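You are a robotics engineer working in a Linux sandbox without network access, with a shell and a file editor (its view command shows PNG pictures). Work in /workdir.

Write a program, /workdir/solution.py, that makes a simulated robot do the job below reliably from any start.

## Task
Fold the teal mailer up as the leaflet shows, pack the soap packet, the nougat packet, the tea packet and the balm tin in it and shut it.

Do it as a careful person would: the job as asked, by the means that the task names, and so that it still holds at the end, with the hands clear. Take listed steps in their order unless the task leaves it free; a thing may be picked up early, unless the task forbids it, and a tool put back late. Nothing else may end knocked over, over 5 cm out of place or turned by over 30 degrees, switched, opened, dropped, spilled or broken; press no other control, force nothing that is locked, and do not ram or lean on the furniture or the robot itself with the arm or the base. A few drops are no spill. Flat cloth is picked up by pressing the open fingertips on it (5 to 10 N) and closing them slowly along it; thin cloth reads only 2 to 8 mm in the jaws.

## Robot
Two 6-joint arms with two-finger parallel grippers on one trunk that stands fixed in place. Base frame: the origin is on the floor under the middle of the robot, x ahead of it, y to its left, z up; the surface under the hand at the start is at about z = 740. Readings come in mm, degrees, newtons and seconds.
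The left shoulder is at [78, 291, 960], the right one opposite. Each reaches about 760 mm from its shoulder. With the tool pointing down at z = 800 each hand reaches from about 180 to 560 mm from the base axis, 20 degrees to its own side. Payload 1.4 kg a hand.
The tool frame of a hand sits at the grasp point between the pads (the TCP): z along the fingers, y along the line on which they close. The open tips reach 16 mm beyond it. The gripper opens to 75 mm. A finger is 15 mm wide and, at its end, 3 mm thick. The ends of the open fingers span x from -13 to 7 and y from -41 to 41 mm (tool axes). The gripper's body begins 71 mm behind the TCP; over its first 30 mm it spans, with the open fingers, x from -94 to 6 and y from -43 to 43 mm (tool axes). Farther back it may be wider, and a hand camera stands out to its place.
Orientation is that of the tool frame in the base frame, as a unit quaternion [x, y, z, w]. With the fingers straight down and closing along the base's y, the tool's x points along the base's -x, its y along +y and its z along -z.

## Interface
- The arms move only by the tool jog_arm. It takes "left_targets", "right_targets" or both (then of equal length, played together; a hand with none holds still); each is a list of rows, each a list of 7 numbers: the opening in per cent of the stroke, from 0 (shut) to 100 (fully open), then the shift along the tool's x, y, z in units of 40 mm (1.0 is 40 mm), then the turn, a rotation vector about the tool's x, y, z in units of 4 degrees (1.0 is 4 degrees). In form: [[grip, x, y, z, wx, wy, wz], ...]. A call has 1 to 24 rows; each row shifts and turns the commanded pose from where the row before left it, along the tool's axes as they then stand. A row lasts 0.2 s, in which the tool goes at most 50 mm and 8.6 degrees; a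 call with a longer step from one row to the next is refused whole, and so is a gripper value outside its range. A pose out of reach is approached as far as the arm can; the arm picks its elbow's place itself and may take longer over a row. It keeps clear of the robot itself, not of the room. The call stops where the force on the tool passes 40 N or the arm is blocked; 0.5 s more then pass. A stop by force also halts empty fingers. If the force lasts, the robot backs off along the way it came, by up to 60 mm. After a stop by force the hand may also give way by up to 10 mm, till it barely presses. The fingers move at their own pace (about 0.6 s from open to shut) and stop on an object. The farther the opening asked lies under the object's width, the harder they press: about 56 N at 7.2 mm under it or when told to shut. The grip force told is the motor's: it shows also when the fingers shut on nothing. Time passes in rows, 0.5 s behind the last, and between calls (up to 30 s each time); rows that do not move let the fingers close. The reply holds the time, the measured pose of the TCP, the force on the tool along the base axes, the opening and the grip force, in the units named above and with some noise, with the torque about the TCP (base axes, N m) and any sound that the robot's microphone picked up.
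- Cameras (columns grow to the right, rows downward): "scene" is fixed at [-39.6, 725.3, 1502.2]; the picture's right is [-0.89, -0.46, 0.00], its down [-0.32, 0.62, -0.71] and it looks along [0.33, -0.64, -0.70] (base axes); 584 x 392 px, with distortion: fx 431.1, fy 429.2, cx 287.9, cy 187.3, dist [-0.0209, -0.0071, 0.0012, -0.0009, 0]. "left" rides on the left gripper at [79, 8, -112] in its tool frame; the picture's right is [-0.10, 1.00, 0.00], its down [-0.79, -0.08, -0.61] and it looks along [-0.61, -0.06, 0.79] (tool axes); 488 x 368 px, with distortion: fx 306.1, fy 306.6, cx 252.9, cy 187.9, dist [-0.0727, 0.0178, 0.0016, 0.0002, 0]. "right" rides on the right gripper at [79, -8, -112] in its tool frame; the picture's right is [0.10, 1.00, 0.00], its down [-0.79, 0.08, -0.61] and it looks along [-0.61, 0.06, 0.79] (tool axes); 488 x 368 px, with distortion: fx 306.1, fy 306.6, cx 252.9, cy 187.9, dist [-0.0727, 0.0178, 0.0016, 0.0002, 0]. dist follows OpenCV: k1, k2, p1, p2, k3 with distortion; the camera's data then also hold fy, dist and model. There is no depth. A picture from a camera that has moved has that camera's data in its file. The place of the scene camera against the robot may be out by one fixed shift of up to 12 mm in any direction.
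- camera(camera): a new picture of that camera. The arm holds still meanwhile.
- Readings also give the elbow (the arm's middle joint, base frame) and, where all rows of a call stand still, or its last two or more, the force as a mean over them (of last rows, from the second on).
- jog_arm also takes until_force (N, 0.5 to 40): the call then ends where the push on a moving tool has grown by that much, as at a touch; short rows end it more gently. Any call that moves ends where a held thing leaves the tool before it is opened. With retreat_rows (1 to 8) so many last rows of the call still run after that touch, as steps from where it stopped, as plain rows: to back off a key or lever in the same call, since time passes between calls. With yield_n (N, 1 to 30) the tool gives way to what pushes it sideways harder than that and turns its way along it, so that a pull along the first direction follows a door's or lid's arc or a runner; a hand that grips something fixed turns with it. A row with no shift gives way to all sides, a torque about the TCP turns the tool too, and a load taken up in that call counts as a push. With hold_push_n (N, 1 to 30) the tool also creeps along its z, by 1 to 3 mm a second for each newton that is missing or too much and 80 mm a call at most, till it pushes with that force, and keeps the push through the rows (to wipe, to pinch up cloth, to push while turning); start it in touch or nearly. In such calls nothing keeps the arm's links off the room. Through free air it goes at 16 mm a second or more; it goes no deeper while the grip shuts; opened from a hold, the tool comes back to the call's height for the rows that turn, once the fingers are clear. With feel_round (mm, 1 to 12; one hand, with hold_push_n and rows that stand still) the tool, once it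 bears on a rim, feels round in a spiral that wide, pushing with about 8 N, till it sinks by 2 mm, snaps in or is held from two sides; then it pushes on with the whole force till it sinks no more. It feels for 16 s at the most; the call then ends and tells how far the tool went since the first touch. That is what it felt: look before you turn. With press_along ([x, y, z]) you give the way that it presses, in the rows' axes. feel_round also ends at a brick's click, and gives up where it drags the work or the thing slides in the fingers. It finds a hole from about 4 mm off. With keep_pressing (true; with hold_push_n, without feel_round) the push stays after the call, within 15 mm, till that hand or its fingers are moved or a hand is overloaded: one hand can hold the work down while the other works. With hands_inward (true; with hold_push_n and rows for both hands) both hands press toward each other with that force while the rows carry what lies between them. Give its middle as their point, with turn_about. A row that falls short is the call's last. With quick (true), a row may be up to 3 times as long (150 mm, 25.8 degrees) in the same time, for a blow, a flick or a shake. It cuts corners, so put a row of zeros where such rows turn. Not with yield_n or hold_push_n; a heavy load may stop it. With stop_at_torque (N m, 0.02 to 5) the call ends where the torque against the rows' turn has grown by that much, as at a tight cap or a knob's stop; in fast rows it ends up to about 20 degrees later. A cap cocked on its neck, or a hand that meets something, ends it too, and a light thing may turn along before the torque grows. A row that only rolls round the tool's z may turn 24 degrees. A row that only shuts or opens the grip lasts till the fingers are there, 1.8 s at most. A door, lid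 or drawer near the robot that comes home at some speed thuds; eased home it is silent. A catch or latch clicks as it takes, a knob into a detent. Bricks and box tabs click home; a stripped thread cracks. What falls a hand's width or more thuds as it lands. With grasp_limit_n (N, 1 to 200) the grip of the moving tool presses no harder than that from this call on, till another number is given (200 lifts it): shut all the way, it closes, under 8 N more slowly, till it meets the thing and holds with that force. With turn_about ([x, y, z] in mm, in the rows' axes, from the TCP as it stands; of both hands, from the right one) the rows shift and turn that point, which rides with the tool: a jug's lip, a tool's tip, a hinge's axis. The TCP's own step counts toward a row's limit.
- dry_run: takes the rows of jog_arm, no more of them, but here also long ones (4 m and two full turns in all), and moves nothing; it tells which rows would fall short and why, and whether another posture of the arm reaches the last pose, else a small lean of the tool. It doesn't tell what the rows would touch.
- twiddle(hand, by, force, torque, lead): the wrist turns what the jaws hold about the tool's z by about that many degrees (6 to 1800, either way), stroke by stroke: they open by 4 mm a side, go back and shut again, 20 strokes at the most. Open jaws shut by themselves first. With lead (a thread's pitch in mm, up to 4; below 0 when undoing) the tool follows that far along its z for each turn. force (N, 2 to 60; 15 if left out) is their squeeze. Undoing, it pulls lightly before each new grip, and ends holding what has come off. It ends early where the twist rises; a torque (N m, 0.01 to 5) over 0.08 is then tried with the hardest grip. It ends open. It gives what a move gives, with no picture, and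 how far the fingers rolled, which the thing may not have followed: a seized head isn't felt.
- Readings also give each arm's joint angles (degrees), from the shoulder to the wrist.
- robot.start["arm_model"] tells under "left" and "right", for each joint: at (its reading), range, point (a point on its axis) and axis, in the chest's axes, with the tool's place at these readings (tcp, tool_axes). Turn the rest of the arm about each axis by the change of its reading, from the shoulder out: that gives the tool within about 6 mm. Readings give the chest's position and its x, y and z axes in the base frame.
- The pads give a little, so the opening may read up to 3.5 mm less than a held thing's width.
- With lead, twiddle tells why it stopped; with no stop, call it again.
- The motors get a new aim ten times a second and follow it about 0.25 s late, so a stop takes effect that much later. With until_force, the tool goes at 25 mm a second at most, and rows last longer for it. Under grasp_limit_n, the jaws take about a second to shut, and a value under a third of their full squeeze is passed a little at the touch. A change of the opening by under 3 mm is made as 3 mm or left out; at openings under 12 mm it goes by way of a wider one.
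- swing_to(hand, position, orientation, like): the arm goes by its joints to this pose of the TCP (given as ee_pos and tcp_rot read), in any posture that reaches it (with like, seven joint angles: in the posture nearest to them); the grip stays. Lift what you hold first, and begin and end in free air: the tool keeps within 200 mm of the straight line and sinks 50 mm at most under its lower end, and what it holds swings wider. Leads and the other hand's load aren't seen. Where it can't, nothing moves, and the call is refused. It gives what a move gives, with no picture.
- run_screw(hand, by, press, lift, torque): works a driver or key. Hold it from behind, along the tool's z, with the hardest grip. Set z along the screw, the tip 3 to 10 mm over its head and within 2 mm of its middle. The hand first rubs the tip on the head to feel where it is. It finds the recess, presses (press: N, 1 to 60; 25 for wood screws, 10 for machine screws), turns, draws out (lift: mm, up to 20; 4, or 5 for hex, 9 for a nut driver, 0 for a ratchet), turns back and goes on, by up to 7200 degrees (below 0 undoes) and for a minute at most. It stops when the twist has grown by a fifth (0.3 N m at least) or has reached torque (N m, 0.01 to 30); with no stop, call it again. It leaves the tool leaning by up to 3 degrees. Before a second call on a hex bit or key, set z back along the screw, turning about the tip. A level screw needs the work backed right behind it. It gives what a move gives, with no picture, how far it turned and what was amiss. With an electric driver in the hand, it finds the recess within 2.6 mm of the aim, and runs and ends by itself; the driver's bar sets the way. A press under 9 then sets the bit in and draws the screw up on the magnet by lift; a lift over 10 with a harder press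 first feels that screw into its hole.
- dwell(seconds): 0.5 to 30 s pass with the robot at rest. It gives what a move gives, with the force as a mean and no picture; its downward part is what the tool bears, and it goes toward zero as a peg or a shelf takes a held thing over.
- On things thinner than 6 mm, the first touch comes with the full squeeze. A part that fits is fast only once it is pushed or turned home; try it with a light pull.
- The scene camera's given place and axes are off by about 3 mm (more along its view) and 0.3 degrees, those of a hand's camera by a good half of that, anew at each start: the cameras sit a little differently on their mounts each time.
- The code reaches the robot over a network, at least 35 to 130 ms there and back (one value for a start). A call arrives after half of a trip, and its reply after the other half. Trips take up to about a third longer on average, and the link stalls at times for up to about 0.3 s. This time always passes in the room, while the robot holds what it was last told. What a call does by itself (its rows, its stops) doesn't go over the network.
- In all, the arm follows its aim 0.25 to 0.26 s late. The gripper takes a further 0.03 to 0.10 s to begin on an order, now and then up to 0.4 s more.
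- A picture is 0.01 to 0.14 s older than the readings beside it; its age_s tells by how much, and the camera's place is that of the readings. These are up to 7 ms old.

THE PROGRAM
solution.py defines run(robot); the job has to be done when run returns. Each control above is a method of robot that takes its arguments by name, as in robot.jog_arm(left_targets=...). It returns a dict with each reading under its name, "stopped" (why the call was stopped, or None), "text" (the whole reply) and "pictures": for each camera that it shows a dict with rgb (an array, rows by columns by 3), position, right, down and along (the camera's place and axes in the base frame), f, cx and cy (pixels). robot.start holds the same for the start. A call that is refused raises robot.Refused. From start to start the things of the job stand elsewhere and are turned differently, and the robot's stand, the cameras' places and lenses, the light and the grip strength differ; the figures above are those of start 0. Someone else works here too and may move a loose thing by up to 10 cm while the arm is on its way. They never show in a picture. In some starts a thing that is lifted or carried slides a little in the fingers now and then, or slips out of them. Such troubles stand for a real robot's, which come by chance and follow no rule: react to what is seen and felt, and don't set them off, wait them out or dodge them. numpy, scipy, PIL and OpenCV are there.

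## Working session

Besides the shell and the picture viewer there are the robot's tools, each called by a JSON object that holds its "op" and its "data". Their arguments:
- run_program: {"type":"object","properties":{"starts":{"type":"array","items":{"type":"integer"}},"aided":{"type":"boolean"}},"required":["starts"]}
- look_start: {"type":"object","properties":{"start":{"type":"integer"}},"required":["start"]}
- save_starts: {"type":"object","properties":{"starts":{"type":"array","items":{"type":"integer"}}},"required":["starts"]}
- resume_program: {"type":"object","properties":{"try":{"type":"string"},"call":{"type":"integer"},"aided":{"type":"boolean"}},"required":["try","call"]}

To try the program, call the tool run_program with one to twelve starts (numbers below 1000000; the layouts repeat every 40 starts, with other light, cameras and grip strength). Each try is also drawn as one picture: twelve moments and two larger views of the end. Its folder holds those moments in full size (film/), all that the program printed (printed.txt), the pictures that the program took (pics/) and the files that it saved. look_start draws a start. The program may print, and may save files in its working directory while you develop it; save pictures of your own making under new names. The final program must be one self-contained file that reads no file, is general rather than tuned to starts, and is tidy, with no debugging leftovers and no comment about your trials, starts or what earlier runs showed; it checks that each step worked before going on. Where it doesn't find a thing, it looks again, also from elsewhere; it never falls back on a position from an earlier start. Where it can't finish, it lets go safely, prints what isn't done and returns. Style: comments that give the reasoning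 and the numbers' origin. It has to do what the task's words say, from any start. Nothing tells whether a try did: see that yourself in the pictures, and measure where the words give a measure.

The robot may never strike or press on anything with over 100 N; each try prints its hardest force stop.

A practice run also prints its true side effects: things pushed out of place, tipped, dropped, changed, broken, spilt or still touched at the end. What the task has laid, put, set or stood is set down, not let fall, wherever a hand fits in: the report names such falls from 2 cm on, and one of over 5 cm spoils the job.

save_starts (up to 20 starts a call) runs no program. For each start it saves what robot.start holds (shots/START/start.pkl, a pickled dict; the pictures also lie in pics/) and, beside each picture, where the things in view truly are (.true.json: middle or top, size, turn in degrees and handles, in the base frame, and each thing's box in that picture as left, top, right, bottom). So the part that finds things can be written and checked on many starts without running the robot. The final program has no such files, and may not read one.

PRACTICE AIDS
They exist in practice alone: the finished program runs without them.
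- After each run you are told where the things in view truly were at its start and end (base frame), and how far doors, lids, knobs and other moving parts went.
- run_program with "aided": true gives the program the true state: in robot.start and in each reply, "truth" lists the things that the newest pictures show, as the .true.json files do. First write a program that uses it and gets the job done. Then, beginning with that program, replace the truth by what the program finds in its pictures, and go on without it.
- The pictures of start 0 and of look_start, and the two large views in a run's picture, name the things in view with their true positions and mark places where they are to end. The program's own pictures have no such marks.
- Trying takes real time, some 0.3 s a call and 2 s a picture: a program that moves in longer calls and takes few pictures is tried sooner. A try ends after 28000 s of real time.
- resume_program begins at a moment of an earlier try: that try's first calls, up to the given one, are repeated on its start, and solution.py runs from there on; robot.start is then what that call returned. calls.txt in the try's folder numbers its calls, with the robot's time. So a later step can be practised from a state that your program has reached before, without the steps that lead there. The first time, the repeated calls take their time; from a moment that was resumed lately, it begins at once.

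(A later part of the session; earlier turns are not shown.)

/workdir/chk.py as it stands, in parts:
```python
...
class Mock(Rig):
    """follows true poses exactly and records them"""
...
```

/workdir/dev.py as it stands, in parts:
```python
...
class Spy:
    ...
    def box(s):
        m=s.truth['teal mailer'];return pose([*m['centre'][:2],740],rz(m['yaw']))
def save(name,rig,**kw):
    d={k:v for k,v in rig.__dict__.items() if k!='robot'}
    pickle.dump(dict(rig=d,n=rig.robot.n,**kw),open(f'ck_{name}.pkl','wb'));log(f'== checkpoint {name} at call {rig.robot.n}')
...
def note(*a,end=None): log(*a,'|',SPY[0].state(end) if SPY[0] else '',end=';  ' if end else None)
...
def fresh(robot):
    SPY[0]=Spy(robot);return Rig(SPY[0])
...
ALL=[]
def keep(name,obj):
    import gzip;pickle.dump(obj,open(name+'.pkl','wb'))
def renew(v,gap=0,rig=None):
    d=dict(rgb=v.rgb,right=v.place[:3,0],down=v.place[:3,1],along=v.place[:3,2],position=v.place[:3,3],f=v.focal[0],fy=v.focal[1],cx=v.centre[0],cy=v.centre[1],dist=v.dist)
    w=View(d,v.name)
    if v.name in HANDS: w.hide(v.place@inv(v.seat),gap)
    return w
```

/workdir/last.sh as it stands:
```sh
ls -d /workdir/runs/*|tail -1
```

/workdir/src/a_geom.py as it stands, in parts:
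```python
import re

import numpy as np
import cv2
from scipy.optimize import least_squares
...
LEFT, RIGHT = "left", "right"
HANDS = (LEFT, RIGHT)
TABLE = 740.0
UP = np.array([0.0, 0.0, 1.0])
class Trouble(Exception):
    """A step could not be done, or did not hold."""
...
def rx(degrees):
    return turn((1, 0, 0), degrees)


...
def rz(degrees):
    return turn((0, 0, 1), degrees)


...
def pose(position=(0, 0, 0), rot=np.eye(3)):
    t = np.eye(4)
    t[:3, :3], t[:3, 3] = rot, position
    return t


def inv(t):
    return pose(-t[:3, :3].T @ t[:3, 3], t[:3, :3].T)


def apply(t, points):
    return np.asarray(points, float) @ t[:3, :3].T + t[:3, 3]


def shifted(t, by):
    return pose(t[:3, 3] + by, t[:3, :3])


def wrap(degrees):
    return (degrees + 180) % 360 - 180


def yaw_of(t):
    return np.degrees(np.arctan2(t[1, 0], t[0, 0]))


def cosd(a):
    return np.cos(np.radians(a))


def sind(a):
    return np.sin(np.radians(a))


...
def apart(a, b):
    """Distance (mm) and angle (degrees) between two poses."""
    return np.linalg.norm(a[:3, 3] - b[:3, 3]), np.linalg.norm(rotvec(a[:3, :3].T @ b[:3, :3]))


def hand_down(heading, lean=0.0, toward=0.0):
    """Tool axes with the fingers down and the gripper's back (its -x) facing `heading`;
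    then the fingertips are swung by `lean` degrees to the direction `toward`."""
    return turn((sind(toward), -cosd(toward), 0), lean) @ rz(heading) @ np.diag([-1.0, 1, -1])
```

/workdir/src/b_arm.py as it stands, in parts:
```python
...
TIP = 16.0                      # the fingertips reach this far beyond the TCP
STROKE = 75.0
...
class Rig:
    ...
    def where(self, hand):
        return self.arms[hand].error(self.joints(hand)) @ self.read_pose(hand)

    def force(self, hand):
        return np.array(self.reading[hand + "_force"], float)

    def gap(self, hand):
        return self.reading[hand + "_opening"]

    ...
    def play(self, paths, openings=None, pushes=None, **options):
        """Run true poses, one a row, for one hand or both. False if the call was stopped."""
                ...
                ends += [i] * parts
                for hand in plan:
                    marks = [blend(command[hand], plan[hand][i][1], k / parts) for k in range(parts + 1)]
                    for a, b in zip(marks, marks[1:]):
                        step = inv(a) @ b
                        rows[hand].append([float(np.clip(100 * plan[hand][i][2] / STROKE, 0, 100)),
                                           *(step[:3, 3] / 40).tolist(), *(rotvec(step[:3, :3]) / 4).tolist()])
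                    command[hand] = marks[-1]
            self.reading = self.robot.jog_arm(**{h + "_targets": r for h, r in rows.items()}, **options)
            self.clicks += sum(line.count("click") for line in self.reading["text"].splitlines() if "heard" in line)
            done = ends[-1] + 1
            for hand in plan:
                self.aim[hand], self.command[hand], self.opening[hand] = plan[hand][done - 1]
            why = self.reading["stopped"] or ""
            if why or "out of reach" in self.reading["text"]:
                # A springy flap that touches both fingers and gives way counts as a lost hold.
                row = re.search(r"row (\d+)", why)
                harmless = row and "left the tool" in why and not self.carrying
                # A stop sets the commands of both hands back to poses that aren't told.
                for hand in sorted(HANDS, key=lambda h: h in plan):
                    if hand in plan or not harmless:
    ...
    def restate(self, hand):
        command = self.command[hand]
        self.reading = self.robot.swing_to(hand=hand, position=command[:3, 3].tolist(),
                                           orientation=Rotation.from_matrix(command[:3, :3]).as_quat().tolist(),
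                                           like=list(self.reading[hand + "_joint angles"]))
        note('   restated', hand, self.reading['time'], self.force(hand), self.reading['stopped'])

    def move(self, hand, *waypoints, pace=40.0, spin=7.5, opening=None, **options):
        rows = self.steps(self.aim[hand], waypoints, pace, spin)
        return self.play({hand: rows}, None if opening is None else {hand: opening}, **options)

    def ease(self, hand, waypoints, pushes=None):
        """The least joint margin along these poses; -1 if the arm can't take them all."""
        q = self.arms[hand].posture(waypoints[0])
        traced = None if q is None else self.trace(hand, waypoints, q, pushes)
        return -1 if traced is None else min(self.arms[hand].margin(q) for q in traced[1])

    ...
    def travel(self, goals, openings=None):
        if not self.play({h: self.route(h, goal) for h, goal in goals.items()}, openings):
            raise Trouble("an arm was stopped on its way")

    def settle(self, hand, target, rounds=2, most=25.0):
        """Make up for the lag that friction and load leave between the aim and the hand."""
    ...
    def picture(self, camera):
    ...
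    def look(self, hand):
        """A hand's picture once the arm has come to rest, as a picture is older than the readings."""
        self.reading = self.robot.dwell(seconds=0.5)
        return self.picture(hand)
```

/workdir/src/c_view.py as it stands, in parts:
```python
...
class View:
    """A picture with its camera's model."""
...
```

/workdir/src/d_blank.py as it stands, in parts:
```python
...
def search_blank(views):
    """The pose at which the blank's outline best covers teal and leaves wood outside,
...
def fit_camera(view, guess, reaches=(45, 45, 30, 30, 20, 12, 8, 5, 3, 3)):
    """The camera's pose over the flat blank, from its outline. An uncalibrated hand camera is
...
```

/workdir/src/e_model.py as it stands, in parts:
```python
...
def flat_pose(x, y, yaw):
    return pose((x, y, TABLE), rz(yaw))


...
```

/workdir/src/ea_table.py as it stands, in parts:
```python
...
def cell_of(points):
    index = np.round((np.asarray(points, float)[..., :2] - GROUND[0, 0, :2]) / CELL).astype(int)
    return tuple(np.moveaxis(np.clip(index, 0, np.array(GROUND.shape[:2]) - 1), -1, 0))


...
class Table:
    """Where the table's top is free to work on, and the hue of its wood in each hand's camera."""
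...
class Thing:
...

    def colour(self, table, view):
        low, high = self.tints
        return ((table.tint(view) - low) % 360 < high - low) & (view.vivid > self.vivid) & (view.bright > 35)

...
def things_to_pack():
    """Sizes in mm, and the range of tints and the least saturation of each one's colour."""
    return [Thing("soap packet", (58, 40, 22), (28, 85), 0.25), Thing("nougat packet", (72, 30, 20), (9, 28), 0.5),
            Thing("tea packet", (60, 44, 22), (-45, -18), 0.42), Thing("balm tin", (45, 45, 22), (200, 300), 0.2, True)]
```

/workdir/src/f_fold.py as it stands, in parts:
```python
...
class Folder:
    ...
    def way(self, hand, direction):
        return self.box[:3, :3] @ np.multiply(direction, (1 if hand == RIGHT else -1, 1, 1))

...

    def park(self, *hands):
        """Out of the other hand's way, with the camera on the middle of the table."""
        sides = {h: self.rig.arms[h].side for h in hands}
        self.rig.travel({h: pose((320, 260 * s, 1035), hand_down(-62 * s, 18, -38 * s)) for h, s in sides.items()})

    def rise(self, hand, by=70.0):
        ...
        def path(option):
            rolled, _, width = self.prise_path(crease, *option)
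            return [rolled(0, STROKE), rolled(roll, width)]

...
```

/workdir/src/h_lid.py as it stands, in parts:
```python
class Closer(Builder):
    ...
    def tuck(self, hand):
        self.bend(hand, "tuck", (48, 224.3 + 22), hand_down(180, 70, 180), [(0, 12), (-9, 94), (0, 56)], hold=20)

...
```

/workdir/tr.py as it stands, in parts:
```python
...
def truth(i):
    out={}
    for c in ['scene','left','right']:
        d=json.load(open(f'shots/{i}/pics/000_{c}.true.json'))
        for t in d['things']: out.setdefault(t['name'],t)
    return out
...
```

```bash
cd /workdir; python3 - <<'E'
import re
p='src/b_arm.py';s=open(p).read()
s=s.replace('''            self.reading = self.robot.jog_arm(**{h + "_targets": r for h, r in rows.items()}, **options)
''','''            try:
                self.reading = self.robot.jog_arm(**{h + "_targets": r for h, r in rows.items()}, **options)
            except self.robot.Refused as refusal:
                raise Trouble(f"a move was refused: {refusal}") from None
''')
s=s.replace('''        self.reading = self.robot.swing_to(hand=hand, position=command[:3, 3].tolist(),
                                           orientation=Rotation.from_matrix(command[:3, :3]).as_quat().tolist(),
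                                           like=list(self.reading[hand + "_joint angles"]))
        note('   restated', hand, self.reading['time'], self.force(hand), self.reading['stopped'])
''','''        with suppress(self.robot.Refused):
            self.reading = self.robot.swing_to(hand=hand, position=command[:3, 3].tolist(),
                                               orientation=Rotation.from_matrix(command[:3, :3]).as_quat().tolist(),
                                               like=list(self.reading[hand + "_joint angles"]))
''')
open(p,'w').write(s)
p='src/a_geom.py';s=open(p).read()
s=s.replace('import re\n','import re\nfrom contextlib import suppress\nfrom itertools import product\n')
s+='''

def bearing(v):
    return np.degrees(np.arctan2(v[1], v[0]))


def gaze(position, target):
    """The tool pose at `position` from which the hand's camera sees `target` above the fingers,
    that is 20 degrees from the tool's z toward the gripper's back."""
    rot = hand_down(0)
    for _ in range(4):
        sight = np.subtract(target, position) - rot @ (79, 0, -112)
        slant = np.degrees(np.arctan2(np.hypot(*sight[:2]), -sight[2]))
        rot = hand_down(bearing(sight), slant - 20, bearing(sight))
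    return pose(position, rot)
'''
open(p,'w').write(s)
p='src/f_fold.py';s=open(p).read()
s=s.replace('''        sides = {h: self.rig.arms[h].side for h in hands}
        self.rig.travel({h: pose((320, 260 * s, 1035), hand_down(-62 * s, 18, -38 * s)) for h, s in sides.items()})
''','''        self.rig.travel({h: gaze((320, out * self.rig.arms[h].side, 1010), (450, 0, 790)) for h in hands})
''').replace('def park(self, *hands):','def park(self, *hands, out=290.0):')
open(p,'w').write(s)
E
cat > src/i_things.py <<'E'
# ------------------------------------------------------- handling the things

# Poses from which each hand sees the middle of the table and its own side.
SURVEY = [(330, 230, 1030, 0, 12, 0), (370, 200, 1020, 80, 12, 20), (320, 400, 1000, 80, 8, 40)]
# Where each thing goes (box frame, long side along x): x, y when lowered, y when let go, and
# the hand's heading and pitch. Only jaws that close along x fit beside the back wall, and the
# front row leaves 20 mm for the tuck.
SLOTS = {"nougat packet": (33, -15, -15, 0, 24), "soap packet": (-38, 22, 32, 90, 40),
         "tea packet": (37, 24, 31, 90, 40), "balm tin": (-38, -18, -13, 90, 20)}
ASIDE = 440.0       # the hands sweep the table to 370 mm on either side of the mailer
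SQUEEZE = 7.0       # newtons: ten times what the light packets need, and too little to dent them


def grasp_pose(heading, pitch, roll=0.0, opening=0.0):
    """The tool's pose in a thing's frame, with the pads' ends at its middle and no tip on the table."""
    rot = rz(heading) @ rx(roll) @ hand_down(0, pitch, 0)
    return pose(UP * (13 + opening / 2 * abs(sind(roll))) - rot @ (0, 0, TIP - 7), rot)


class Packer(Closer):
    """Finds the things, clears them off the work place and packs them."""

    def __init__(self, rig):
        super().__init__(rig)
        self.things = things_to_pack()
        self.table = None

    def look_round(self):
        """Pictures of the whole table from above, the middle and both sides."""
        rig, views = self.rig, []
        sides = {h: rig.arms[h].side for h in HANDS}
        for x, y, z, heading, lean, toward in SURVEY:
            rig.travel({h: pose((x, y * s, z), hand_down(heading * s, lean, toward * s)) for h, s in sides.items()},
                       {h: STROKE for h in HANDS})
            views += [rig.look(h) for h in HANDS]
        self.park(*HANDS)
        return views + [rig.look(h) for h in HANDS]

    def spot_things(self, views, things):
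        for thing in things:
            spot = thing.spot(self.table, views, self.table.top & ~self.table.leaflet)
            thing.place = None if spot is None else pose(spot)
            note('spot', thing.name, None if spot is None else spot[:2])

    @staticmethod
    def hand_for(thing):
        return LEFT if thing.place[1, 3] > 0 else RIGHT

    def refind(self, thing, hand):
        """Update a thing's pose from the hand's present view of where it was last seen."""
        view = self.rig.look(hand)
        ALL.append((thing.name, view))
        spot = thing.spot(self.table, [view], np.linalg.norm(GROUND - thing.place[:3, 3], axis=-1) < 150)
        place = None if spot is None else thing.fit(self.table, [view], spot)
        if place is not None:
            thing.place = place
        note('  see', thing.name, *miss(self, thing, place))
        return place is not None

    def sight(self, thing):
        """Take a close look at a thing, after a new search of the table if it isn't where it was."""
        rig = self.rig
        for attempt in range(3):
            if attempt or thing.place is None:
                self.spot_things(self.look_round(), [thing])
            if thing.place is None:
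                continue
            hand, target = self.hand_for(thing), thing.place[:3, 3]
            out = bearing(target - rig.arms[hand].points[0])
            poses = (pose(target + UP * 140 - rot @ (0, 0, back), rot) for rot, back in (
                (hand_down(out + aside, lean, out), back) for back in (0, 60, 120)
                for lean in (0, 20, 40, -20, -35) for aside in (0, 60, -60, 100, -100)))
            above = next((p for p in poses if rig.ease(hand, [p]) > 3), None)
            if above is not None:
                rig.travel({hand: above}, {hand: STROKE})
                if self.refind(thing, hand):
                    return
        raise Trouble(f"the {thing.name} isn't to be seen")

    def can_grasp(self, hand, place, grasp):
        return self.rig.ease(hand, [shifted(place @ grasp, UP * up) for up in (75, 40, 0)]) > 3

    def pick(self, thing, hand, grasp, width, opening):
        """Look once more from right above, since things may be moved, then grip and lift."""
        rig = self.rig
        for _ in range(3):
            before = thing.place
            rig.travel({hand: shifted(before @ grasp, UP * 75)}, {hand: STROKE})
            if not self.refind(thing, hand):
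                raise Trouble(f"the {thing.name} has gone")
            thing.place = thing.turned_like(before)
            distance, angle = apart(before, thing.place)
            if distance < 15 and angle < 15:
                break
        target = thing.place @ grasp
        rig.move(hand, shifted(target, UP * 26), pace=20, opening=opening)
        rig.settle(hand, shifted(target, UP * 26), most=15)
        rig.move(hand, shifted(rig.aim[hand], UP * -26), pace=8)
        rig.settle(hand, target, most=10)
        rig.play({hand: [rig.aim[hand]] * 8}, {hand: 0}, grasp_limit_n=SQUEEZE)
        held = inv(thing.place) @ rig.where(hand)
        note('  grip', width, rig.gap(hand), rig.reading[hand + '_grasp_force'], (held[:3, 3] - grasp[:3, 3]))
        if not -6 < rig.gap(hand) - width < 14:
            raise Trouble(f"the jaws missed the {thing.name}")
        rig.carrying = True
        self.lift(hand, shifted(rig.aim[hand], UP * 40), width=width)
        # Across the jaws the thing has been drawn to their middle.
        return held @ pose((0, (inv(held) @ (0, 0, 13, 1))[1], 0))

    def lift(self, hand, *waypoints, width, pace=15.0):
        if not self.rig.move(hand, *waypoints, pace=pace) or self.rig.gap(hand) < width - 6:
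            raise Trouble("a thing slipped from the jaws")

    def release(self, hand, opening, up):
        rig = self.rig
        rig.carrying = False
        rig.play({hand: [rig.aim[hand]] * 4}, {hand: min(opening, STROKE)})
        rig.move(hand, shifted(rig.aim[hand], UP * 25), pace=10)
        rig.move(hand, shifted(rig.aim[hand], UP * (up - 25)), pace=25, grasp_limit_n=200)

    def packing_grasp(self, thing, hand, place):
        """The grasp that its slot calls for, and the thing's pose for which it is in reach, if any."""
        heading, pitch = SLOTS[thing.name][3:]
        grasp = grasp_pose(heading or 90 - 90 * self.rig.arms[hand].side, pitch)
        out = bearing(place[:3, 3] - self.rig.arms[hand].points[0])
        places = [place @ pose(rot=rz(a)) for a in range(0, 360, 20 if thing.round else 180)]
        places.sort(key=lambda p: abs(wrap(yaw_of(p @ grasp) + 180 - out)))
        return grasp, next((p for p in places if self.can_grasp(hand, p, grasp)), None)

    def depot(self, thing, hand):
        """A free place beside the work, where the thing lies ready for its packing grasp."""
        side, (heading, pitch) = self.rig.arms[hand].side, SLOTS[thing.name][3:]
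        others = [t.place[:3, 3] for t in self.things if t is not thing and t.place is not None]
        spots = np.array([(x, y * side, TABLE) for x in range(240, 600, 15) for y in range(380, 560, 15)])
        spots = spots[self.table.to_edge[cell_of(spots)] > 55]
        spots = [s for s in spots if all(np.linalg.norm(s - o) > 105 for o in others)]
        for spot in sorted(spots, key=lambda s: abs(s[0] - 380) + 4 * abs(abs(s[1]) - 470) + 400 * (abs(s[1]) < ASIDE)):
            out = bearing(spot - self.rig.arms[hand].points[0])
            place = pose(spot, rz(out - heading))
            if all(self.can_grasp(hand, place, grasp_pose(heading + off, pitch)) for off in (-20, 20)):
                return place
        raise Trouble(f"there is no room for the {thing.name}")

    def set_aside(self, thing):
        rig, hand = self.rig, self.hand_for(thing)
        depot = self.depot(thing, hand)
        others = [t for t in self.things if t is not thing and t.place is not None]
        if thing.round:
            thing.place = pose(thing.place[:3, 3])
        # Out at the rim of the reach the hand has to lean, or to come in askew and let the jaws turn the thing.
        headings = range(0, 360, 30) if thing.round else range(0, 360, 90 if thing.size[0] < 62 else 180)
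        options = product(headings, (0,) if thing.round else (0, 15, -15, 30, -30, 42, -42), (15, 30, 42, 0, -20, 50),
                          (0, 10, -10, 20, -20))
        for heading, skew, pitch, roll in sorted(options, key=lambda o: (
                12 * (o[0] % 180 == 90 and not thing.round) + abs(o[1]) + 0.3 * abs(o[2] - 15) + 2 * abs(o[3]))):
            width = thing.size[0 if heading % 180 else 1]
            opening = min(STROKE, width / cosd(skew) + 30)
            grasp = grasp_pose(heading + skew, pitch, roll, opening)
            tips = apply(thing.place @ grasp, [(0, s * (opening / 2 + 5), TIP) for s in (-1, 1)])
            if any(t.distance(tips).min() < 8 for t in others) or not self.can_grasp(hand, thing.place, grasp):
                continue
            goals = [depot @ pose(rot=rz(a)) for a in range(0, 360, 30 if thing.round else 180)]
            goals = [g @ pose(rot=rz(-skew)) for g in goals]
            goals.sort(key=lambda g: abs(wrap(yaw_of(g @ grasp) - yaw_of(thing.place @ grasp))))
            goal = next((g for g in goals if self.can_grasp(hand, g, grasp)), None)
            if goal is not None:
                break
        else:
            raise Trouble(f"the {thing.name} is out of reach")
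        note('aside', thing.name, heading, skew, pitch, roll, 'to', depot[:2, 3])
        held = self.pick(thing, hand, grasp, width, opening)
        rig.travel({hand: shifted(goal @ held, UP * 40)})
        thing.place = depot
        self.lift(hand, shifted(goal @ held, UP * 12), goal @ held, width=width, pace=8)
        rig.settle(hand, goal @ held, most=10)
        self.release(hand, width + 25, 75)

    def is_aside(self, thing):
        return (abs(thing.place[1, 3]) > ASIDE - 15
                and self.packing_grasp(thing, self.hand_for(thing), thing.place)[1] is not None)

    def clear_table(self):
        views = self.look_round()
        self.table = Table(views, apply(self.box, (0, 55, 0)))
        self.spot_things(views, self.things)
        for thing in sorted(self.things, key=lambda t: 0 if t.place is None else -abs(t.place[1, 3])):
            def cleared():
                self.sight(thing)
                return self.is_aside(thing)

            self.persist(f"the {thing.name} is still in the way", lambda: self.set_aside(thing), cleared)
            self.park(self.hand_for(thing))

    def persist(self, complaint, step, done, tries=5):
        """Repeat a step until a check shows that it has worked."""
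        for _ in range(tries):
            if done():
                return
            try:
                step()
            except Trouble as trouble:
                note('TROUBLE', trouble)
                self.withdraw()
        if not done():
            raise Trouble(complaint)

    def withdraw(self):
        """Let go and get both hands up and out of the way."""
        rig = self.rig
        rig.carrying = False
        for hand in HANDS:
            if rig.reading[hand + "_grasp_force"] > 2:
                rig.play({hand: [rig.aim[hand]] * 4}, {hand: min(rig.gap(hand) + 20, STROKE)}, grasp_limit_n=200)
            for by in (UP * 90, rig.aim[hand][:3, 2] * -90, (40, 0, 80)):
                with suppress(Trouble):
                    if rig.aim[hand][2, 3] > 900 or rig.move(hand, shifted(rig.aim[hand], by), pace=20):
                        break
        self.park(*HANDS)
E
cat > src/j_job.py <<'E'
# ------------------------------------------------------------------ the job

# Hand poses (x, y on the hand's own side, z, heading, lean, direction of the lean) that differ
# enough in every joint to tell the joints' offsets apart, each with the blank in view.
CALIBRATION = [(300, 120, 930, -30, -10, -30), (330, 0, 860, -100, 0, 0), (400, 60, 840, 20, 10, 0),
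               (330, 60, 830, -70, 25, -90), (260, 0, 850, -40, 15, 90), (420, -40, 870, -50, 20, -40)]


class Job(Shover):

    def find_blank(self):
        rig = self.rig
        views = [View(data, name) for name, data in rig.reading["pictures"].items()]
        for _ in range(4):
            if len(views) == 3:
                self.box, share = search_blank(views)
                note('blank', self.box[:2, 3], round(yaw_of(self.box)), round(share, 2))
                if share > 0.5:
                    return
            self.park(*HANDS)
            views = [rig.look(h) for h in HANDS] + [rig.picture("scene")]
        raise Trouble("the flat mailer isn't to be seen")

    def calibrate(self):
        """Learn where the hands truly are, with the flat blank as the target."""
        rig = self.rig
        for _ in range(3):
            self.find_blank()
            self.park(*HANDS, out=360)
            middle, sightings = apply(self.box, (0, 55, 0)), []
            for hand in HANDS:
                side = rig.arms[hand].side
                for x, y, z, heading, lean, toward in CALIBRATION:
                    wish = np.array([x + np.clip(middle[0] - 388, -20, 50), max(y + 0.7 * middle[1] * side, -70), z])
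                    spots = (pose((wish + share * ((340, 200, z) - wish)) * (1, side, 1),
                                  hand_down(heading * side, lean, toward * side)) for share in np.arange(0, 1, 0.15))
                    spot = next((s for s in spots if rig.ease(hand, [s]) > 1), None)
                    if spot is not None:
                        rig.travel({hand: spot}, {hand: STROKE})
                        view = rig.look(hand)
                        fit = fit_camera(view, inv(self.box) @ view.place)
                        if fit:
                            sightings.append((view, *fit))
                self.park(hand, out=360)
            counts = [sum(s[0].name == hand for s in sightings) for hand in HANDS]
            if min(counts) >= 4:
                self.box, misfit = calibrate(rig, sightings, self.box)
                note('calibrated', counts, round(misfit, 2), self.box[:2, 3], round(yaw_of(self.box), 1))
                if misfit < 1.5:
                    return
            note('again', counts)
        raise Trouble("the hand cameras' pictures of the mailer don't agree")
E
cat > src/ia_shove.py <<'E'
class Shover(Packer):
    pass
E
python3 - <<'E'
p='/workdir/src/ea_table.py';s=open(p).read()
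s=s.replace('''    def colour(self, table, view):''','''    def turned_like(self, other):
        """Of the poses that look alike, the one nearest to another."""
        off = wrap(yaw_of(other) - yaw_of(self.place))
        return self.place @ pose(rot=rz(off if self.round else 180 * round(off / 180)))

    def distance(self, points):
        """How far points lie outside it, seen from above."""
        local = np.abs(apply(inv(self.place), points)[..., :2]) - np.array(self.size[:2]) / 2
        return np.linalg.norm(np.maximum(local, 0), axis=-1)

    def colour(self, table, view):''')
open(p,'w').write(s)
E
cat >> dev.py <<'E'
def miss(F,thing,place):
    q=np.round(np.array(getattr(thing,'quality',(0,0)))*[100,1]).astype(int);t=F.rig.robot.truth.get(thing.name)
    if place is None: return None,q
    if not t: return place[:2,3].round(),q
    return place[:2,3].round(),'err',place[:2,3]-t['centre'][:2],0 if thing.round else round((yaw_of(place)-t['yaw']+90)%180-90),q
E
cat > solution.py <<'E'
import sys;sys.path.insert(0,'/workdir')
from dev import *
@guarded
def run(robot):
    rig=fresh(robot);F=Job(rig)
    try:
        F.calibrate();save('cal',rig,B=F.box);F.clear_table();save('clear',rig,B=F.box,table=F.table,things=F.things)
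    finally: keep('views',dict(V=[(n,slim(v)) for n,v in ALL],hue=F.table and F.table.hue))
E
cat >> dev.py <<'E'
def slim(v):
    w=View.__new__(View);w.__dict__.update({k:x for k,x in v.__dict__.items() if k not in('cool','teal','warm','hue','vivid','bright')});return w
def fat(v):
    w=renew(v);w.clear=v.clear;return w
E
cat > t12.py <<'E'
from chk import *
F=Job(Mock());rng=np.random.default_rng(0)
class T_: to_edge=np.full(GROUND.shape[:2],100.)
F.table=T_
class Done(Exception):pass
def pick(th,h,g,w,o): raise Done
F.pick=pick;dev.note=lambda *a,**k:print(*a[2:],end=' ')
for x,y in[(193,130),(215,170),(204,453),(218,-227),(672,163),(653,287),(640,-392),(235,-547)]:
  for th in F.things[:2]:
    print(x,y,th.name[:4],end=': ')
    for yaw in(0,45,90,135):
        th.place=flat_pose(x,y,yaw);t=time.time()
        try:F.set_aside(th)
        except Done: pass
        except Trouble as e: print('NO',end=' ')
        print('%.0fs'%(time.time()-t),end='; ')
    th.place=None;print()
E
python3 t12.py | sed 's/to \[[^]]*\]//g'
```

```text
193 130 soap: 0 0 -20 10  1s; 0 0 -20 10  1s; 270 0 -20 10  2s; 180 0 -20 -10  1s; 
193 130 noug: 0 42 -20 10  3s; 180 0 50 -20  1s; 180 -15 42 -20  3s; 180 42 -20 10  4s; 
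215 170 soap: 0 0 -20 10  1s; 0 15 -20 0  0s; 180 0 15 -10  0s; 180 -15 -20 0  1s; 
215 170 noug: 0 42 -20 10  3s; 0 15 -20 0  0s; 180 0 15 -10  0s; 180 -15 -20 0  1s; 
204 453 soap: 0 0 -20 -10  1s; 0 0 -20 10  1s; 0 0 15 20  2s; 180 0 -20 -10  1s; 
204 453 noug: 0 42 -20 10  3s; 0 0 -20 10  1s; 0 0 15 20  1s; 180 0 -20 -10  0s; 
218 -227 soap: 90 0 15 10  1s; 0 15 -20 0  1s; 0 0 15 10  0s; 180 -15 -20 0  1s; 
218 -227 noug: 0 30 -20 10  3s; 0 15 -20 0  1s; 0 0 15 10  0s; 180 -15 -20 0  0s; 
672 163 soap: 0 0 42 0  0s; 270 0 42 0  1s; 270 0 42 0  1s; 180 0 42 0  0s; 
672 163 noug: 0 0 42 0  0s; 0 -15 50 0  1s; 180 30 50 0  2s; 180 0 42 0  0s; 
653 287 soap: 0 0 30 0  0s; 0 0 42 0  0s; 270 0 30 0  0s; 180 0 42 0  0s; 
653 287 noug: 0 0 30 0  0s; 0 0 42 0  0s; 0 0 15 -20  2s; 180 0 42 0  0s; 
640 -392 soap: 0 0 30 0  0s; 0 0 42 0  0s; 270 0 30 0  0s; 180 0 30 0  0s; 
640 -392 noug: 0 0 30 0  0s; 0 0 42 0  0s; 180 30 42 0  2s; 180 0 30 0  0s; 
235 -547 soap: 0 0 -20 0  0s; 180 0 42 0  0s; 180 0 15 0  0s; 180 0 -20 0  0s; 
235 -547 noug: 0 0 -20 0  0s; 180 0 42 0  0s; 180 0 15 0  0s; 180 0 -20 0  0s; 
```

{"op": "run_program", "data": {"starts": [1,3,6,10,12,14], "aided": true}}

```text
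start 1: the program ran to its end; ended at 0 s after 0 calls; force stops 0; side effects: none; picture: runs/079_start1/film.png
truly, at the start (base frame, mm): teal mailer middle [455.0, -31.0, 741.0], turned -176.0 degrees; soap packet middle [672.0, 163.0, 751.0], turned 48.0 degrees; teal mailer inside top [455.0, -35.0, 743.0], turned -176.0 degrees; nougat packet middle [485.0, 163.0, 750.0], turned 162.0 degrees; tea packet middle [357.0, -493.0, 751.0], turned -107.0 degrees; balm tin middle [510.0, -445.0, 751.0], turned -77.0 degrees; teal mailer right lid wing middle [358.0, -207.0, 741.0], turned to 0.0 degrees (shut 90.0, open 0.0); teal mailer right back ear middle [341.0, -122.0, 741.0], turned to 0.0 degrees (shut 90.0, open 0.0); teal mailer lid middle [466.0, -200.0, 741.0], turned to -0.0 degrees (shut 90.0, open 0.0); teal mailer tuck flap middle [470.0, -280.0, 741.0], turned to -0.0 degrees (shut 90.0, open 0.0); teal mailer back wall middle [460.0, -116.0, 741.0], turned to -0.0 degrees (shut 90.0, open 0.0); teal mailer right outer wall middle [328.0, -39.0, 741.0], turned to -0.0 degrees (shut 90.0, open 0.0); teal mailer right wall top middle [296.0, -41.0, 741.0], turned to -0.0 degrees (shut 90.0, open 0.0); teal mailer right inner wall middle [264.0, -42.0, 741.0], turned to -0.0 degrees (shut 90.0, open 0.0); teal mailer left lid wing middle [574.0, -194.0, 741.0], turned to 0.0 degrees (shut 90.0, open 0.0); teal mailer right front ear middle [330.0, 46.0, 741.0], turned to -0.0 degrees (shut 90.0, open 0.0)
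truly, at the end (base frame, mm): teal mailer middle [455.0, -31.0, 741.0], turned -176.0 degrees; soap packet middle [672.0, 163.0, 751.0], turned 48.0 degrees; teal mailer inside top [455.0, -35.0, 743.0], turned -176.0 degrees; nougat packet middle [485.0, 163.0, 750.0], turned 162.0 degrees; tea packet middle [357.0, -493.0, 751.0], turned -107.0 degrees; balm tin middle [510.0, -445.0, 751.0], turned -77.0 degrees; teal mailer right lid wing middle [358.0, -207.0, 741.0], turned to 0.0 degrees (shut 90.0, open 0.0); teal mailer right back ear middle [341.0, -122.0, 741.0], turned to 0.0 degrees (shut 90.0, open 0.0); teal mailer lid middle [466.0, -200.0, 741.0], turned to -0.0 degrees (shut 90.0, open 0.0); teal mailer tuck flap middle [470.0, -280.0, 741.0], turned to -0.0 degrees (shut 90.0, open 0.0); teal mailer back wall middle [460.0, -116.0, 741.0], turned to -0.0 degrees (shut 90.0, open 0.0); teal mailer right outer wall middle [328.0, -39.0, 741.0], turned to -0.0 degrees (shut 90.0, open 0.0); teal mailer right wall top middle [296.0, -41.0, 741.0], turned to -0.0 degrees (shut 90.0, open 0.0); teal mailer right inner wall middle [264.0, -42.0, 741.0], turned to -0.0 degrees (shut 90.0, open 0.0); teal mailer left lid wing middle [574.0, -194.0, 741.0], turned to 0.0 degrees (shut 90.0, open 0.0); teal mailer right front ear middle [330.0, 46.0, 741.0], turned to -0.0 degrees (shut 90.0, open 0.0)
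truly, parts that move: teal mailer right lid wing turns from 90 (shut) to 0 (open) degrees: 0 at the start, 0 to 0 on the way, 0 at the end; teal mailer right back ear turns from 90 (shut) to 0 (open) degrees: 0 at the start, 0 to 0 on the way, 0 at the end; teal mailer lid turns from 90 (shut) to 0 (open) degrees: -0 at the start, -0 to -0 on the way, -0 at the end; teal mailer tuck flap turns from 90 (shut) to 0 (open) degrees: -0 at the start, -0 to -0 on the way, -0 at the end; teal mailer back wall turns from 90 (shut) to 0 (open) degrees: -0 at the start, -0 to -0 on the way, -0 at the end; teal mailer right outer wall turns from 90 (shut) to 0 (open) degrees: -0 at the start, -0 to -0 on the way, -0 at the end; teal mailer right wall top turns from 90 (shut) to 0 (open) degrees: -0 at the start, -0 to -0 on the way, -0 at the end; teal mailer right inner wall turns from 90 (shut) to 0 (open) degrees: -0 at the start, -0 to -0 on the way, -0 at the end

start 3: the program ran to its end; ended at 0 s after 0 calls; force stops 0; side effects: none; picture: runs/079_start3/film.png
truly, at the start (base frame, mm): teal mailer middle [314.0, 166.0, 741.0], turned -51.0 degrees; soap packet middle [204.0, 453.0, 751.0], turned -92.0 degrees; teal mailer inside top [317.0, 168.0, 743.0], turned -51.0 degrees; nougat packet middle [289.0, 451.0, 750.0], turned 81.0 degrees; tea packet middle [377.0, -189.0, 751.0], turned 7.0 degrees; balm tin middle [417.0, -291.0, 751.0], turned 146.0 degrees; teal mailer right front ear middle [325.0, 20.0, 741.0], turned to -0.0 degrees (shut 90.0, open 0.0); teal mailer front wall middle [248.0, 112.0, 741.0], turned to 0.0 degrees (shut 90.0, open 0.0); teal mailer right outer wall middle [395.0, 67.0, 741.0], turned to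 -0.0 degrees (shut 90.0, open 0.0); teal mailer right wall top middle [415.0, 42.0, 741.0], turned to 0.0 degrees (shut 90.0, open 0.0); teal mailer right inner wall middle [435.0, 17.0, 741.0], turned to 0.0 degrees (shut 90.0, open 0.0); teal mailer left back ear middle [303.0, 312.0, 741.0], turned to 0.0 degrees (shut 90.0, open 0.0); teal mailer left outer wall middle [233.0, 265.0, 741.0], turned to -0.0 degrees (shut 90.0, open 0.0); teal mailer left wall top middle [213.0, 290.0, 741.0], turned to 0.0 degrees (shut 90.0, open 0.0); teal mailer back wall middle [380.0, 220.0, 741.0], turned to -0.0 degrees (shut 90.0, open 0.0); teal mailer left inner wall middle [193.0, 314.0, 741.0], turned to 0.0 degrees (shut 90.0, open 0.0)
truly, at the end (base frame, mm): teal mailer middle [314.0, 166.0, 741.0], turned -51.0 degrees; soap packet middle [204.0, 453.0, 751.0], turned -92.0 degrees; teal mailer inside top [317.0, 168.0, 743.0], turned -51.0 degrees; nougat packet middle [289.0, 451.0, 750.0], turned 81.0 degrees; tea packet middle [377.0, -189.0, 751.0], turned 7.0 degrees; balm tin middle [417.0, -291.0, 751.0], turned 146.0 degrees; teal mailer right front ear middle [325.0, 20.0, 741.0], turned to -0.0 degrees (shut 90.0, open 0.0); teal mailer front wall middle [248.0, 112.0, 741.0], turned to 0.0 degrees (shut 90.0, open 0.0); teal mailer right outer wall middle [395.0, 67.0, 741.0], turned to -0.0 degrees (shut 90.0, open 0.0); teal mailer right wall top middle [415.0, 42.0, 741.0], turned to 0.0 degrees (shut 90.0, open 0.0); teal mailer right inner wall middle [435.0, 17.0, 741.0], turned to 0.0 degrees (shut 90.0, open 0.0); teal mailer left back ear middle [303.0, 312.0, 741.0], turned to 0.0 degrees (shut 90.0, open 0.0); teal mailer left outer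 wall middle [233.0, 265.0, 741.0], turned to -0.0 degrees (shut 90.0, open 0.0); teal mailer left wall top middle [213.0, 290.0, 741.0], turned to 0.0 degrees (shut 90.0, open 0.0); teal mailer back wall middle [380.0, 220.0, 741.0], turned to -0.0 degrees (shut 90.0, open 0.0); teal mailer left inner wall middle [193.0, 314.0, 741.0], turned to 0.0 degrees (shut 90.0, open 0.0)
truly, parts that move: teal mailer right front ear turns from 90 (shut) to 0 (open) degrees: -0 at the start, -0 to -0 on the way, -0 at the end; teal mailer front wall turns from 90 (shut) to 0 (open) degrees: 0 at the start, 0 to 0 on the way, 0 at the end; teal mailer right outer wall turns from 90 (shut) to 0 (open) degrees: -0 at the start, -0 to -0 on the way, -0 at the end; teal mailer right wall top turns from 90 (shut) to 0 (open) degrees: 0 at the start, 0 to 0 on the way, 0 at the end; teal mailer right inner wall turns from 90 (shut) to 0 (open) degrees: 0 at the start, 0 to 0 on the way, 0 at the end; teal mailer left back ear turns from 90 (shut) to 0 (open) degrees: 0 at the start, 0 to 0 on the way, 0 at the end; teal mailer left outer wall turns from 90 (shut) to 0 (open) degrees: -0 at the start, -0 to -0 on the way, -0 at the end; teal mailer left wall top turns from 90 (shut) to 0 (open) degrees: 0 at the start, 0 to 0 on the way, 0 at the end

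start 6: the program ran to its end; ended at 0 s after 0 calls; force stops 0; side effects: none; picture: runs/079_start6/film.png
truly, at the start (base frame, mm): teal mailer middle [422.0, -94.0, 741.0], turned 67.0 degrees; soap packet middle [245.0, 244.0, 751.0], turned -50.0 degrees; teal mailer inside top [418.0, -92.0, 743.0], turned 67.0 degrees; nougat packet middle [361.0, 147.0, 750.0], turned 171.0 degrees; tea packet middle [600.0, -247.0, 751.0], turned -100.0 degrees; balm tin middle [218.0, -227.0, 751.0], turned -167.0 degrees; teal mailer right lid wing middle [309.0, 73.0, 741.0], turned to 0.0 degrees (shut 90.0, open 0.0); teal mailer left outer wall middle [371.0, -211.0, 741.0], turned to -0.0 degrees (shut 90.0, open 0.0); teal mailer left back ear middle [297.0, -170.0, 741.0], turned to 0.0 degrees (shut 90.0, open 0.0); teal mailer left wall top middle [358.0, -241.0, 741.0], turned to 0.0 degrees (shut 90.0, open 0.0); teal mailer right back ear middle [392.0, 50.0, 741.0], turned to 0.0 degrees (shut 90.0, open 0.0); teal mailer left inner wall middle [345.0, -270.0, 741.0], turned to 0.0 degrees (shut 90.0, open 0.0); teal mailer back wall middle [343.0, -60.0, 741.0], turned to -0.0 degrees (shut 90.0, open 0.0); teal mailer left front ear middle [451.0, -237.0, 741.0], turned to -0.0 degrees (shut 90.0, open 0.0); teal mailer lid middle [266.0, -26.0, 741.0], turned to -0.0 degrees (shut 90.0, open 0.0); teal mailer left lid wing middle [222.0, -125.0, 741.0], turned to 0.0 degrees (shut 90.0, open 0.0)
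truly, at the end (base frame, mm): teal mailer middle [422.0, -94.0, 741.0], turned 67.0 degrees; soap packet middle [245.0, 244.0, 751.0], turned -50.0 degrees; teal mailer inside top [418.0, -92.0, 743.0], turned 67.0 degrees; nougat packet middle [361.0, 147.0, 750.0], turned 171.0 degrees; tea packet middle [600.0, -247.0, 751.0], turned -100.0 degrees; balm tin middle [218.0, -227.0, 751.0], turned -167.0 degrees; teal mailer right lid wing middle [309.0, 73.0, 741.0], turned to 0.0 degrees (shut 90.0, open 0.0); teal mailer left outer wall middle [371.0, -211.0, 741.0], turned to -0.0 degrees (shut 90.0, open 0.0); teal mailer left back ear middle [297.0, -170.0, 741.0], turned to 0.0 degrees (shut 90.0, open 0.0); teal mailer left wall top middle [358.0, -241.0, 741.0], turned to 0.0 degrees (shut 90.0, open 0.0); teal mailer right back ear middle [392.0, 50.0, 741.0], turned to 0.0 degrees (shut 90.0, open 0.0); teal mailer left inner wall middle [345.0, -270.0, 741.0], turned to 0.0 degrees (shut 90.0, open 0.0); teal mailer back wall middle [343.0, -60.0, 741.0], turned to -0.0 degrees (shut 90.0, open 0.0); teal mailer left front ear middle [451.0, -237.0, 741.0], turned to -0.0 degrees (shut 90.0, open 0.0); teal mailer lid middle [266.0, -26.0, 741.0], turned to -0.0 degrees (shut 90.0, open 0.0); teal mailer left lid wing middle [222.0, -125.0, 741.0], turned to 0.0 degrees (shut 90.0, open 0.0)
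truly, parts that move: teal mailer right lid wing turns from 90 (shut) to 0 (open) degrees: 0 at the start, 0 to 0 on the way, 0 at the end; teal mailer left outer wall turns from 90 (shut) to 0 (open) degrees: -0 at the start, -0 to -0 on the way, -0 at the end; teal mailer left back ear turns from 90 (shut) to 0 (open) degrees: 0 at the start, 0 to 0 on the way, 0 at the end; teal mailer left wall top turns from 90 (shut) to 0 (open) degrees: 0 at the start, 0 to 0 on the way, 0 at the end; teal mailer right back ear turns from 90 (shut) to 0 (open) degrees: 0 at the start, 0 to 0 on the way, 0 at the end; teal mailer left inner wall turns from 90 (shut) to 0 (open) degrees: 0 at the start, 0 to 0 on the way, 0 at the end; teal mailer back wall turns from 90 (shut) to 0 (open) degrees: -0 at the start, -0 to -0 on the way, -0 at the end; teal mailer left front ear turns from 90 (shut) to 0 (open) degrees: -0 at the start, -0 to -0 on the way, -0 at the end

start 10: the program ran to its end; ended at 0 s after 0 calls; force stops 0; side effects: none; picture: runs/079_start10/film.png
truly, at the start (base frame, mm): teal mailer middle [303.0, -163.0, 741.0], turned -14.0 degrees; soap packet middle [193.0, 130.0, 751.0], turned 75.0 degrees; teal mailer inside top [304.0, -159.0, 743.0], turned -14.0 degrees; nougat packet middle [292.0, 197.0, 750.0], turned 173.0 degrees; tea packet middle [235.0, -547.0, 751.0], turned -50.0 degrees; balm tin middle [463.0, -475.0, 751.0], turned 91.0 degrees; teal mailer back wall middle [324.0, -80.0, 741.0], turned to -0.0 degrees (shut 90.0, open 0.0); teal mailer left back ear middle [207.0, -52.0, 741.0], turned to 0.0 degrees (shut 90.0, open 0.0); teal mailer left lid wing middle [240.0, 29.0, 741.0], turned to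 0.0 degrees (shut 90.0, open 0.0); teal mailer lid middle [344.0, 2.0, 741.0], turned to -0.0 degrees (shut 90.0, open 0.0); teal mailer left outer wall middle [180.0, -132.0, 741.0], turned to -0.0 degrees (shut 90.0, open 0.0); teal mailer tuck flap middle [364.0, 80.0, 741.0], turned to -0.0 degrees (shut 90.0, open 0.0); teal mailer right lid wing middle [450.0, -24.0, 741.0], turned to 0.0 degrees (shut 90.0, open 0.0); teal mailer right back ear middle [440.0, -110.0, 741.0], turned to 0.0 degrees (shut 90.0, open 0.0); teal mailer left front ear middle [166.0, -215.0, 741.0], turned to -0.0 degrees (shut 90.0, open 0.0); teal mailer front wall middle [282.0, -245.0, 741.0], turned to 0.0 degrees (shut 90.0, open 0.0)
truly, at the end (base frame, mm): teal mailer middle [303.0, -163.0, 741.0], turned -14.0 degrees; soap packet middle [193.0, 130.0, 751.0], turned 75.0 degrees; teal mailer inside top [304.0, -159.0, 743.0], turned -14.0 degrees; nougat packet middle [292.0, 197.0, 750.0], turned 173.0 degrees; tea packet middle [235.0, -547.0, 751.0], turned -50.0 degrees; balm tin middle [463.0, -475.0, 751.0], turned 91.0 degrees; teal mailer back wall middle [324.0, -80.0, 741.0], turned to -0.0 degrees (shut 90.0, open 0.0); teal mailer left back ear middle [207.0, -52.0, 741.0], turned to 0.0 degrees (shut 90.0, open 0.0); teal mailer left lid wing middle [240.0, 29.0, 741.0], turned to 0.0 degrees (shut 90.0, open 0.0); teal mailer lid middle [344.0, 2.0, 741.0], turned to -0.0 degrees (shut 90.0, open 0.0); teal mailer left outer wall middle [180.0, -132.0, 741.0], turned to -0.0 degrees (shut 90.0, open 0.0); teal mailer tuck flap middle [364.0, 80.0, 741.0], turned to -0.0 degrees (shut 90.0, open 0.0); teal mailer right lid wing middle [450.0, -24.0, 741.0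], turned to 0.0 degrees (shut 90.0, open 0.0); teal mailer right back ear middle [440.0, -110.0, 741.0], turned to 0.0 degrees (shut 90.0, open 0.0); teal mailer left front ear middle [166.0, -215.0, 741.0], turned to -0.0 degrees (shut 90.0, open 0.0); teal mailer front wall middle [282.0, -245.0, 741.0], turned to 0.0 degrees (shut 90.0, open 0.0)
truly, parts that move: teal mailer back wall turns from 90 (shut) to 0 (open) degrees: -0 at the start, -0 to -0 on the way, -0 at the end; teal mailer left back ear turns from 90 (shut) to 0 (open) degrees: 0 at the start, 0 to 0 on the way, 0 at the end; teal mailer left lid wing turns from 90 (shut) to 0 (open) degrees: 0 at the start, 0 to 0 on the way, 0 at the end; teal mailer lid turns from 90 (shut) to 0 (open) degrees: -0 at the start, -0 to -0 on the way, -0 at the end; teal mailer left outer wall turns from 90 (shut) to 0 (open) degrees: -0 at the start, -0 to -0 on the way, -0 at the end; teal mailer tuck flap turns from 90 (shut) to 0 (open) degrees: -0 at the start, -0 to -0 on the way, -0 at the end; teal mailer right lid wing turns from 90 (shut) to 0 (open) degrees: 0 at the start, 0 to 0 on the way, 0 at the end; teal mailer right back ear turns from 90 (shut) to 0 (open) degrees: 0 at the start, 0 to 0 on the way, 0 at the end

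start 12: the program ran to its end; ended at 0 s after 0 calls; force stops 0; side effects: none; picture: runs/079_start12/film.png
truly, at the start (base frame, mm): teal mailer middle [447.0, -105.0, 741.0], turned -127.0 degrees; soap packet middle [537.0, 264.0, 751.0], turned -54.0 degrees; teal mailer inside top [450.0, -107.0, 743.0], turned -127.0 degrees; nougat packet middle [470.0, 169.0, 750.0], turned -176.0 degrees; tea packet middle [451.0, -446.0, 751.0], turned -11.0 degrees; balm tin middle [629.0, -423.0, 751.0], turned -66.0 degrees; teal mailer right inner wall middle [330.0, -257.0, 741.0], turned to 0.0 degrees (shut 90.0, open 0.0); teal mailer right wall top middle [350.0, -232.0, 741.0], turned to 0.0 degrees (shut 90.0, open 0.0); teal mailer right outer wall middle [369.0, -206.0, 741.0], turned to -0.0 degrees (shut 90.0, open 0.0); teal mailer right back ear middle [441.0, -251.0, 741.0], turned to 0.0 degrees (shut 90.0, open 0.0); teal mailer right lid wing middle [516.0, -294.0, 741.0], turned to 0.0 degrees (shut 90.0, open 0.0); teal mailer right front ear middle [307.0, -149.0, 741.0], turned to -0.0 degrees (shut 90.0, open 0.0)
truly, at the end (base frame, mm): teal mailer middle [447.0, -105.0, 741.0], turned -127.0 degrees; soap packet middle [537.0, 264.0, 751.0], turned -54.0 degrees; teal mailer inside top [450.0, -107.0, 743.0], turned -127.0 degrees; nougat packet middle [470.0, 169.0, 750.0], turned -176.0 degrees; tea packet middle [451.0, -446.0, 751.0], turned -11.0 degrees; balm tin middle [629.0, -423.0, 751.0], turned -66.0 degrees; teal mailer right inner wall middle [330.0, -257.0, 741.0], turned to 0.0 degrees (shut 90.0, open 0.0); teal mailer right wall top middle [350.0, -232.0, 741.0], turned to 0.0 degrees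 (shut 90.0, open 0.0); teal mailer right outer wall middle [369.0, -206.0, 741.0], turned to -0.0 degrees (shut 90.0, open 0.0); teal mailer right back ear middle [441.0, -251.0, 741.0], turned to 0.0 degrees (shut 90.0, open 0.0); teal mailer right lid wing middle [516.0, -294.0, 741.0], turned to 0.0 degrees (shut 90.0, open 0.0); teal mailer right front ear middle [307.0, -149.0, 741.0], turned to -0.0 degrees (shut 90.0, open 0.0)
truly, parts that move: teal mailer right inner wall turns from 90 (shut) to 0 (open) degrees: 0 at the start, 0 to 0 on the way, 0 at the end; teal mailer right wall top turns from 90 (shut) to 0 (open) degrees: 0 at the start, 0 to 0 on the way, 0 at the end; teal mailer right outer wall turns from 90 (shut) to 0 (open) degrees: -0 at the start, -0 to -0 on the way, -0 at the end; teal mailer right back ear turns from 90 (shut) to 0 (open) degrees: 0 at the start, 0 to 0 on the way, 0 at the end; teal mailer right lid wing turns from 90 (shut) to 0 (open) degrees: 0 at the start, 0 to 0 on the way, 0 at the end; teal mailer right front ear turns from 90 (shut) to 0 (open) degrees: -0 at the start, -0 to -0 on the way, -0 at the end

start 14: the program ran to its end; ended at 0 s after 0 calls; force stops 0; side effects: none; picture: runs/079_start14/film.png
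truly, at the start (base frame, mm): teal mailer middle [533.0, 69.0, 741.0], turned 144.0 degrees; soap packet middle [468.0, 360.0, 751.0], turned 99.0 degrees; teal mailer inside top [530.0, 66.0, 743.0], turned 144.0 degrees; nougat packet middle [573.0, 332.0, 750.0], turned 177.0 degrees; tea packet middle [507.0, -373.0, 751.0], turned -122.0 degrees; balm tin middle [403.0, -327.0, 751.0], turned -47.0 degrees; teal mailer right inner wall middle [377.0, 181.0, 741.0], turned to 0.0 degrees (shut 90.0, open 0.0); teal mailer right wall top middle [403.0, 162.0, 741.0], turned to 0.0 degrees (shut 90.0, open 0.0); teal mailer right outer wall middle [429.0, 144.0, 741.0], turned to -0.0 degrees (shut 90.0, open 0.0); teal mailer right back ear middle [386.0, 71.0, 741.0], turned to 0.0 degrees (shut 90.0, open 0.0); teal mailer right front ear middle [485.0, 207.0, 741.0], turned to -0.0 degrees (shut 90.0, open 0.0); teal mailer tuck flap middle [387.0, -134.0, 741.0], turned to -0.0 degrees (shut 90.0, open 0.0); teal mailer right lid wing middle [345.0, -6.0, 741.0], turned to 0.0 degrees (shut 90.0, open 0.0); teal mailer lid middle [434.0, -68.0, 741.0], turned to -0.0 degrees (shut 90.0, open 0.0); teal mailer back wall middle [483.0, 0.0, 741.0], turned to -0.0 degrees (shut 90.0, open 0.0); teal mailer front wall middle [583.0, 138.0, 741.0], turned to 0.0 degrees (shut 90.0, open 0.0)
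truly, at the end (base frame, mm): teal mailer middle [533.0, 69.0, 741.0], turned 144.0 degrees; soap packet middle [468.0, 360.0, 751.0], turned 99.0 degrees; teal mailer inside top [530.0, 66.0, 743.0], turned 144.0 degrees; nougat packet middle [573.0, 332.0, 750.0], turned 177.0 degrees; tea packet middle [507.0, -373.0, 751.0], turned -122.0 degrees; balm tin middle [403.0, -327.0, 751.0], turned -47.0 degrees; teal mailer right inner wall middle [377.0, 181.0, 741.0], turned to 0.0 degrees (shut 90.0, open 0.0); teal mailer right wall top middle [403.0, 162.0, 741.0], turned to 0.0 degrees (shut 90.0, open 0.0); teal mailer right outer wall middle [429.0, 144.0, 741.0], turned to -0.0 degrees (shut 90.0, open 0.0); teal mailer right back ear middle [386.0, 71.0, 741.0], turned to 0.0 degrees (shut 90.0, open 0.0); teal mailer right front ear middle [485.0, 207.0, 741.0], turned to -0.0 degrees (shut 90.0, open 0.0); teal mailer tuck flap middle [387.0, -134.0, 741.0], turned to -0.0 degrees (shut 90.0, open 0.0); teal mailer right lid wing middle [345.0, -6.0, 741.0], turned to 0.0 degrees (shut 90.0, open 0.0); teal mailer lid middle [434.0, -68.0, 741.0], turned to -0.0 degrees (shut 90.0, open 0.0); teal mailer back wall middle [483.0, 0.0, 741.0], turned to -0.0 degrees (shut 90.0, open 0.0); teal mailer front wall middle [583.0, 138.0, 741.0], turned to 0.0 degrees (shut 90.0, open 0.0)
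truly, parts that move: teal mailer right inner wall turns from 90 (shut) to 0 (open) degrees: 0 at the start, 0 to 0 on the way, 0 at the end; teal mailer right wall top turns from 90 (shut) to 0 (open) degrees: 0 at the start, 0 to 0 on the way, 0 at the end; teal mailer right outer wall turns from 90 (shut) to 0 (open) degrees: -0 at the start, -0 to -0 on the way, -0 at the end; teal mailer right back ear turns from 90 (shut) to 0 (open) degrees: 0 at the start, 0 to 0 on the way, 0 at the end; teal mailer right front ear turns from 90 (shut) to 0 (open) degrees: -0 at the start, -0 to -0 on the way, -0 at the end; teal mailer tuck flap turns from 90 (shut) to 0 (open) degrees: -0 at the start, -0 to -0 on the way, -0 at the end; teal mailer right lid wing turns from 90 (shut) to 0 (open) degrees: 0 at the start, 0 to 0 on the way, 0 at the end; teal mailer lid turns from 90 (shut) to 0 (open) degrees: -0 at the start, -0 to -0 on the way, -0 at the end
```

```bash
cd /workdir; cat $(sh last.sh)/log.txt; head -c 600 $(sh last.sh)/printed.txt
```

```text
blank [ 420. -100.] 66 0.92 | #0 x=422 y=-94 yaw=67
10), (450, 0, 790)) for h in hands})
    ~~~~~~~~~~~~~~~^^^^^^^^^^^^^^^^^^^^^^^^^^^^^^^^^^^^^^^^^^^^^^^^^^^^^^^^^^^^^^^^^^^^^^^^^^^^^^^^^^^
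  File "/workdir/src/b_arm.py", line 248, in travel
    if not self.play({h: self.route(h, goal) for h, goal in goals.items()}, openings):
                         ~~~~~~~~~~^^^^^^^^^
  File "/workdir/src/b_arm.py", line 238, in route
    raise Trouble(f"the {hand} arm can't reach where it has to go")
dev.Trouble: the left arm can't reach where it has to go

wall 0
```

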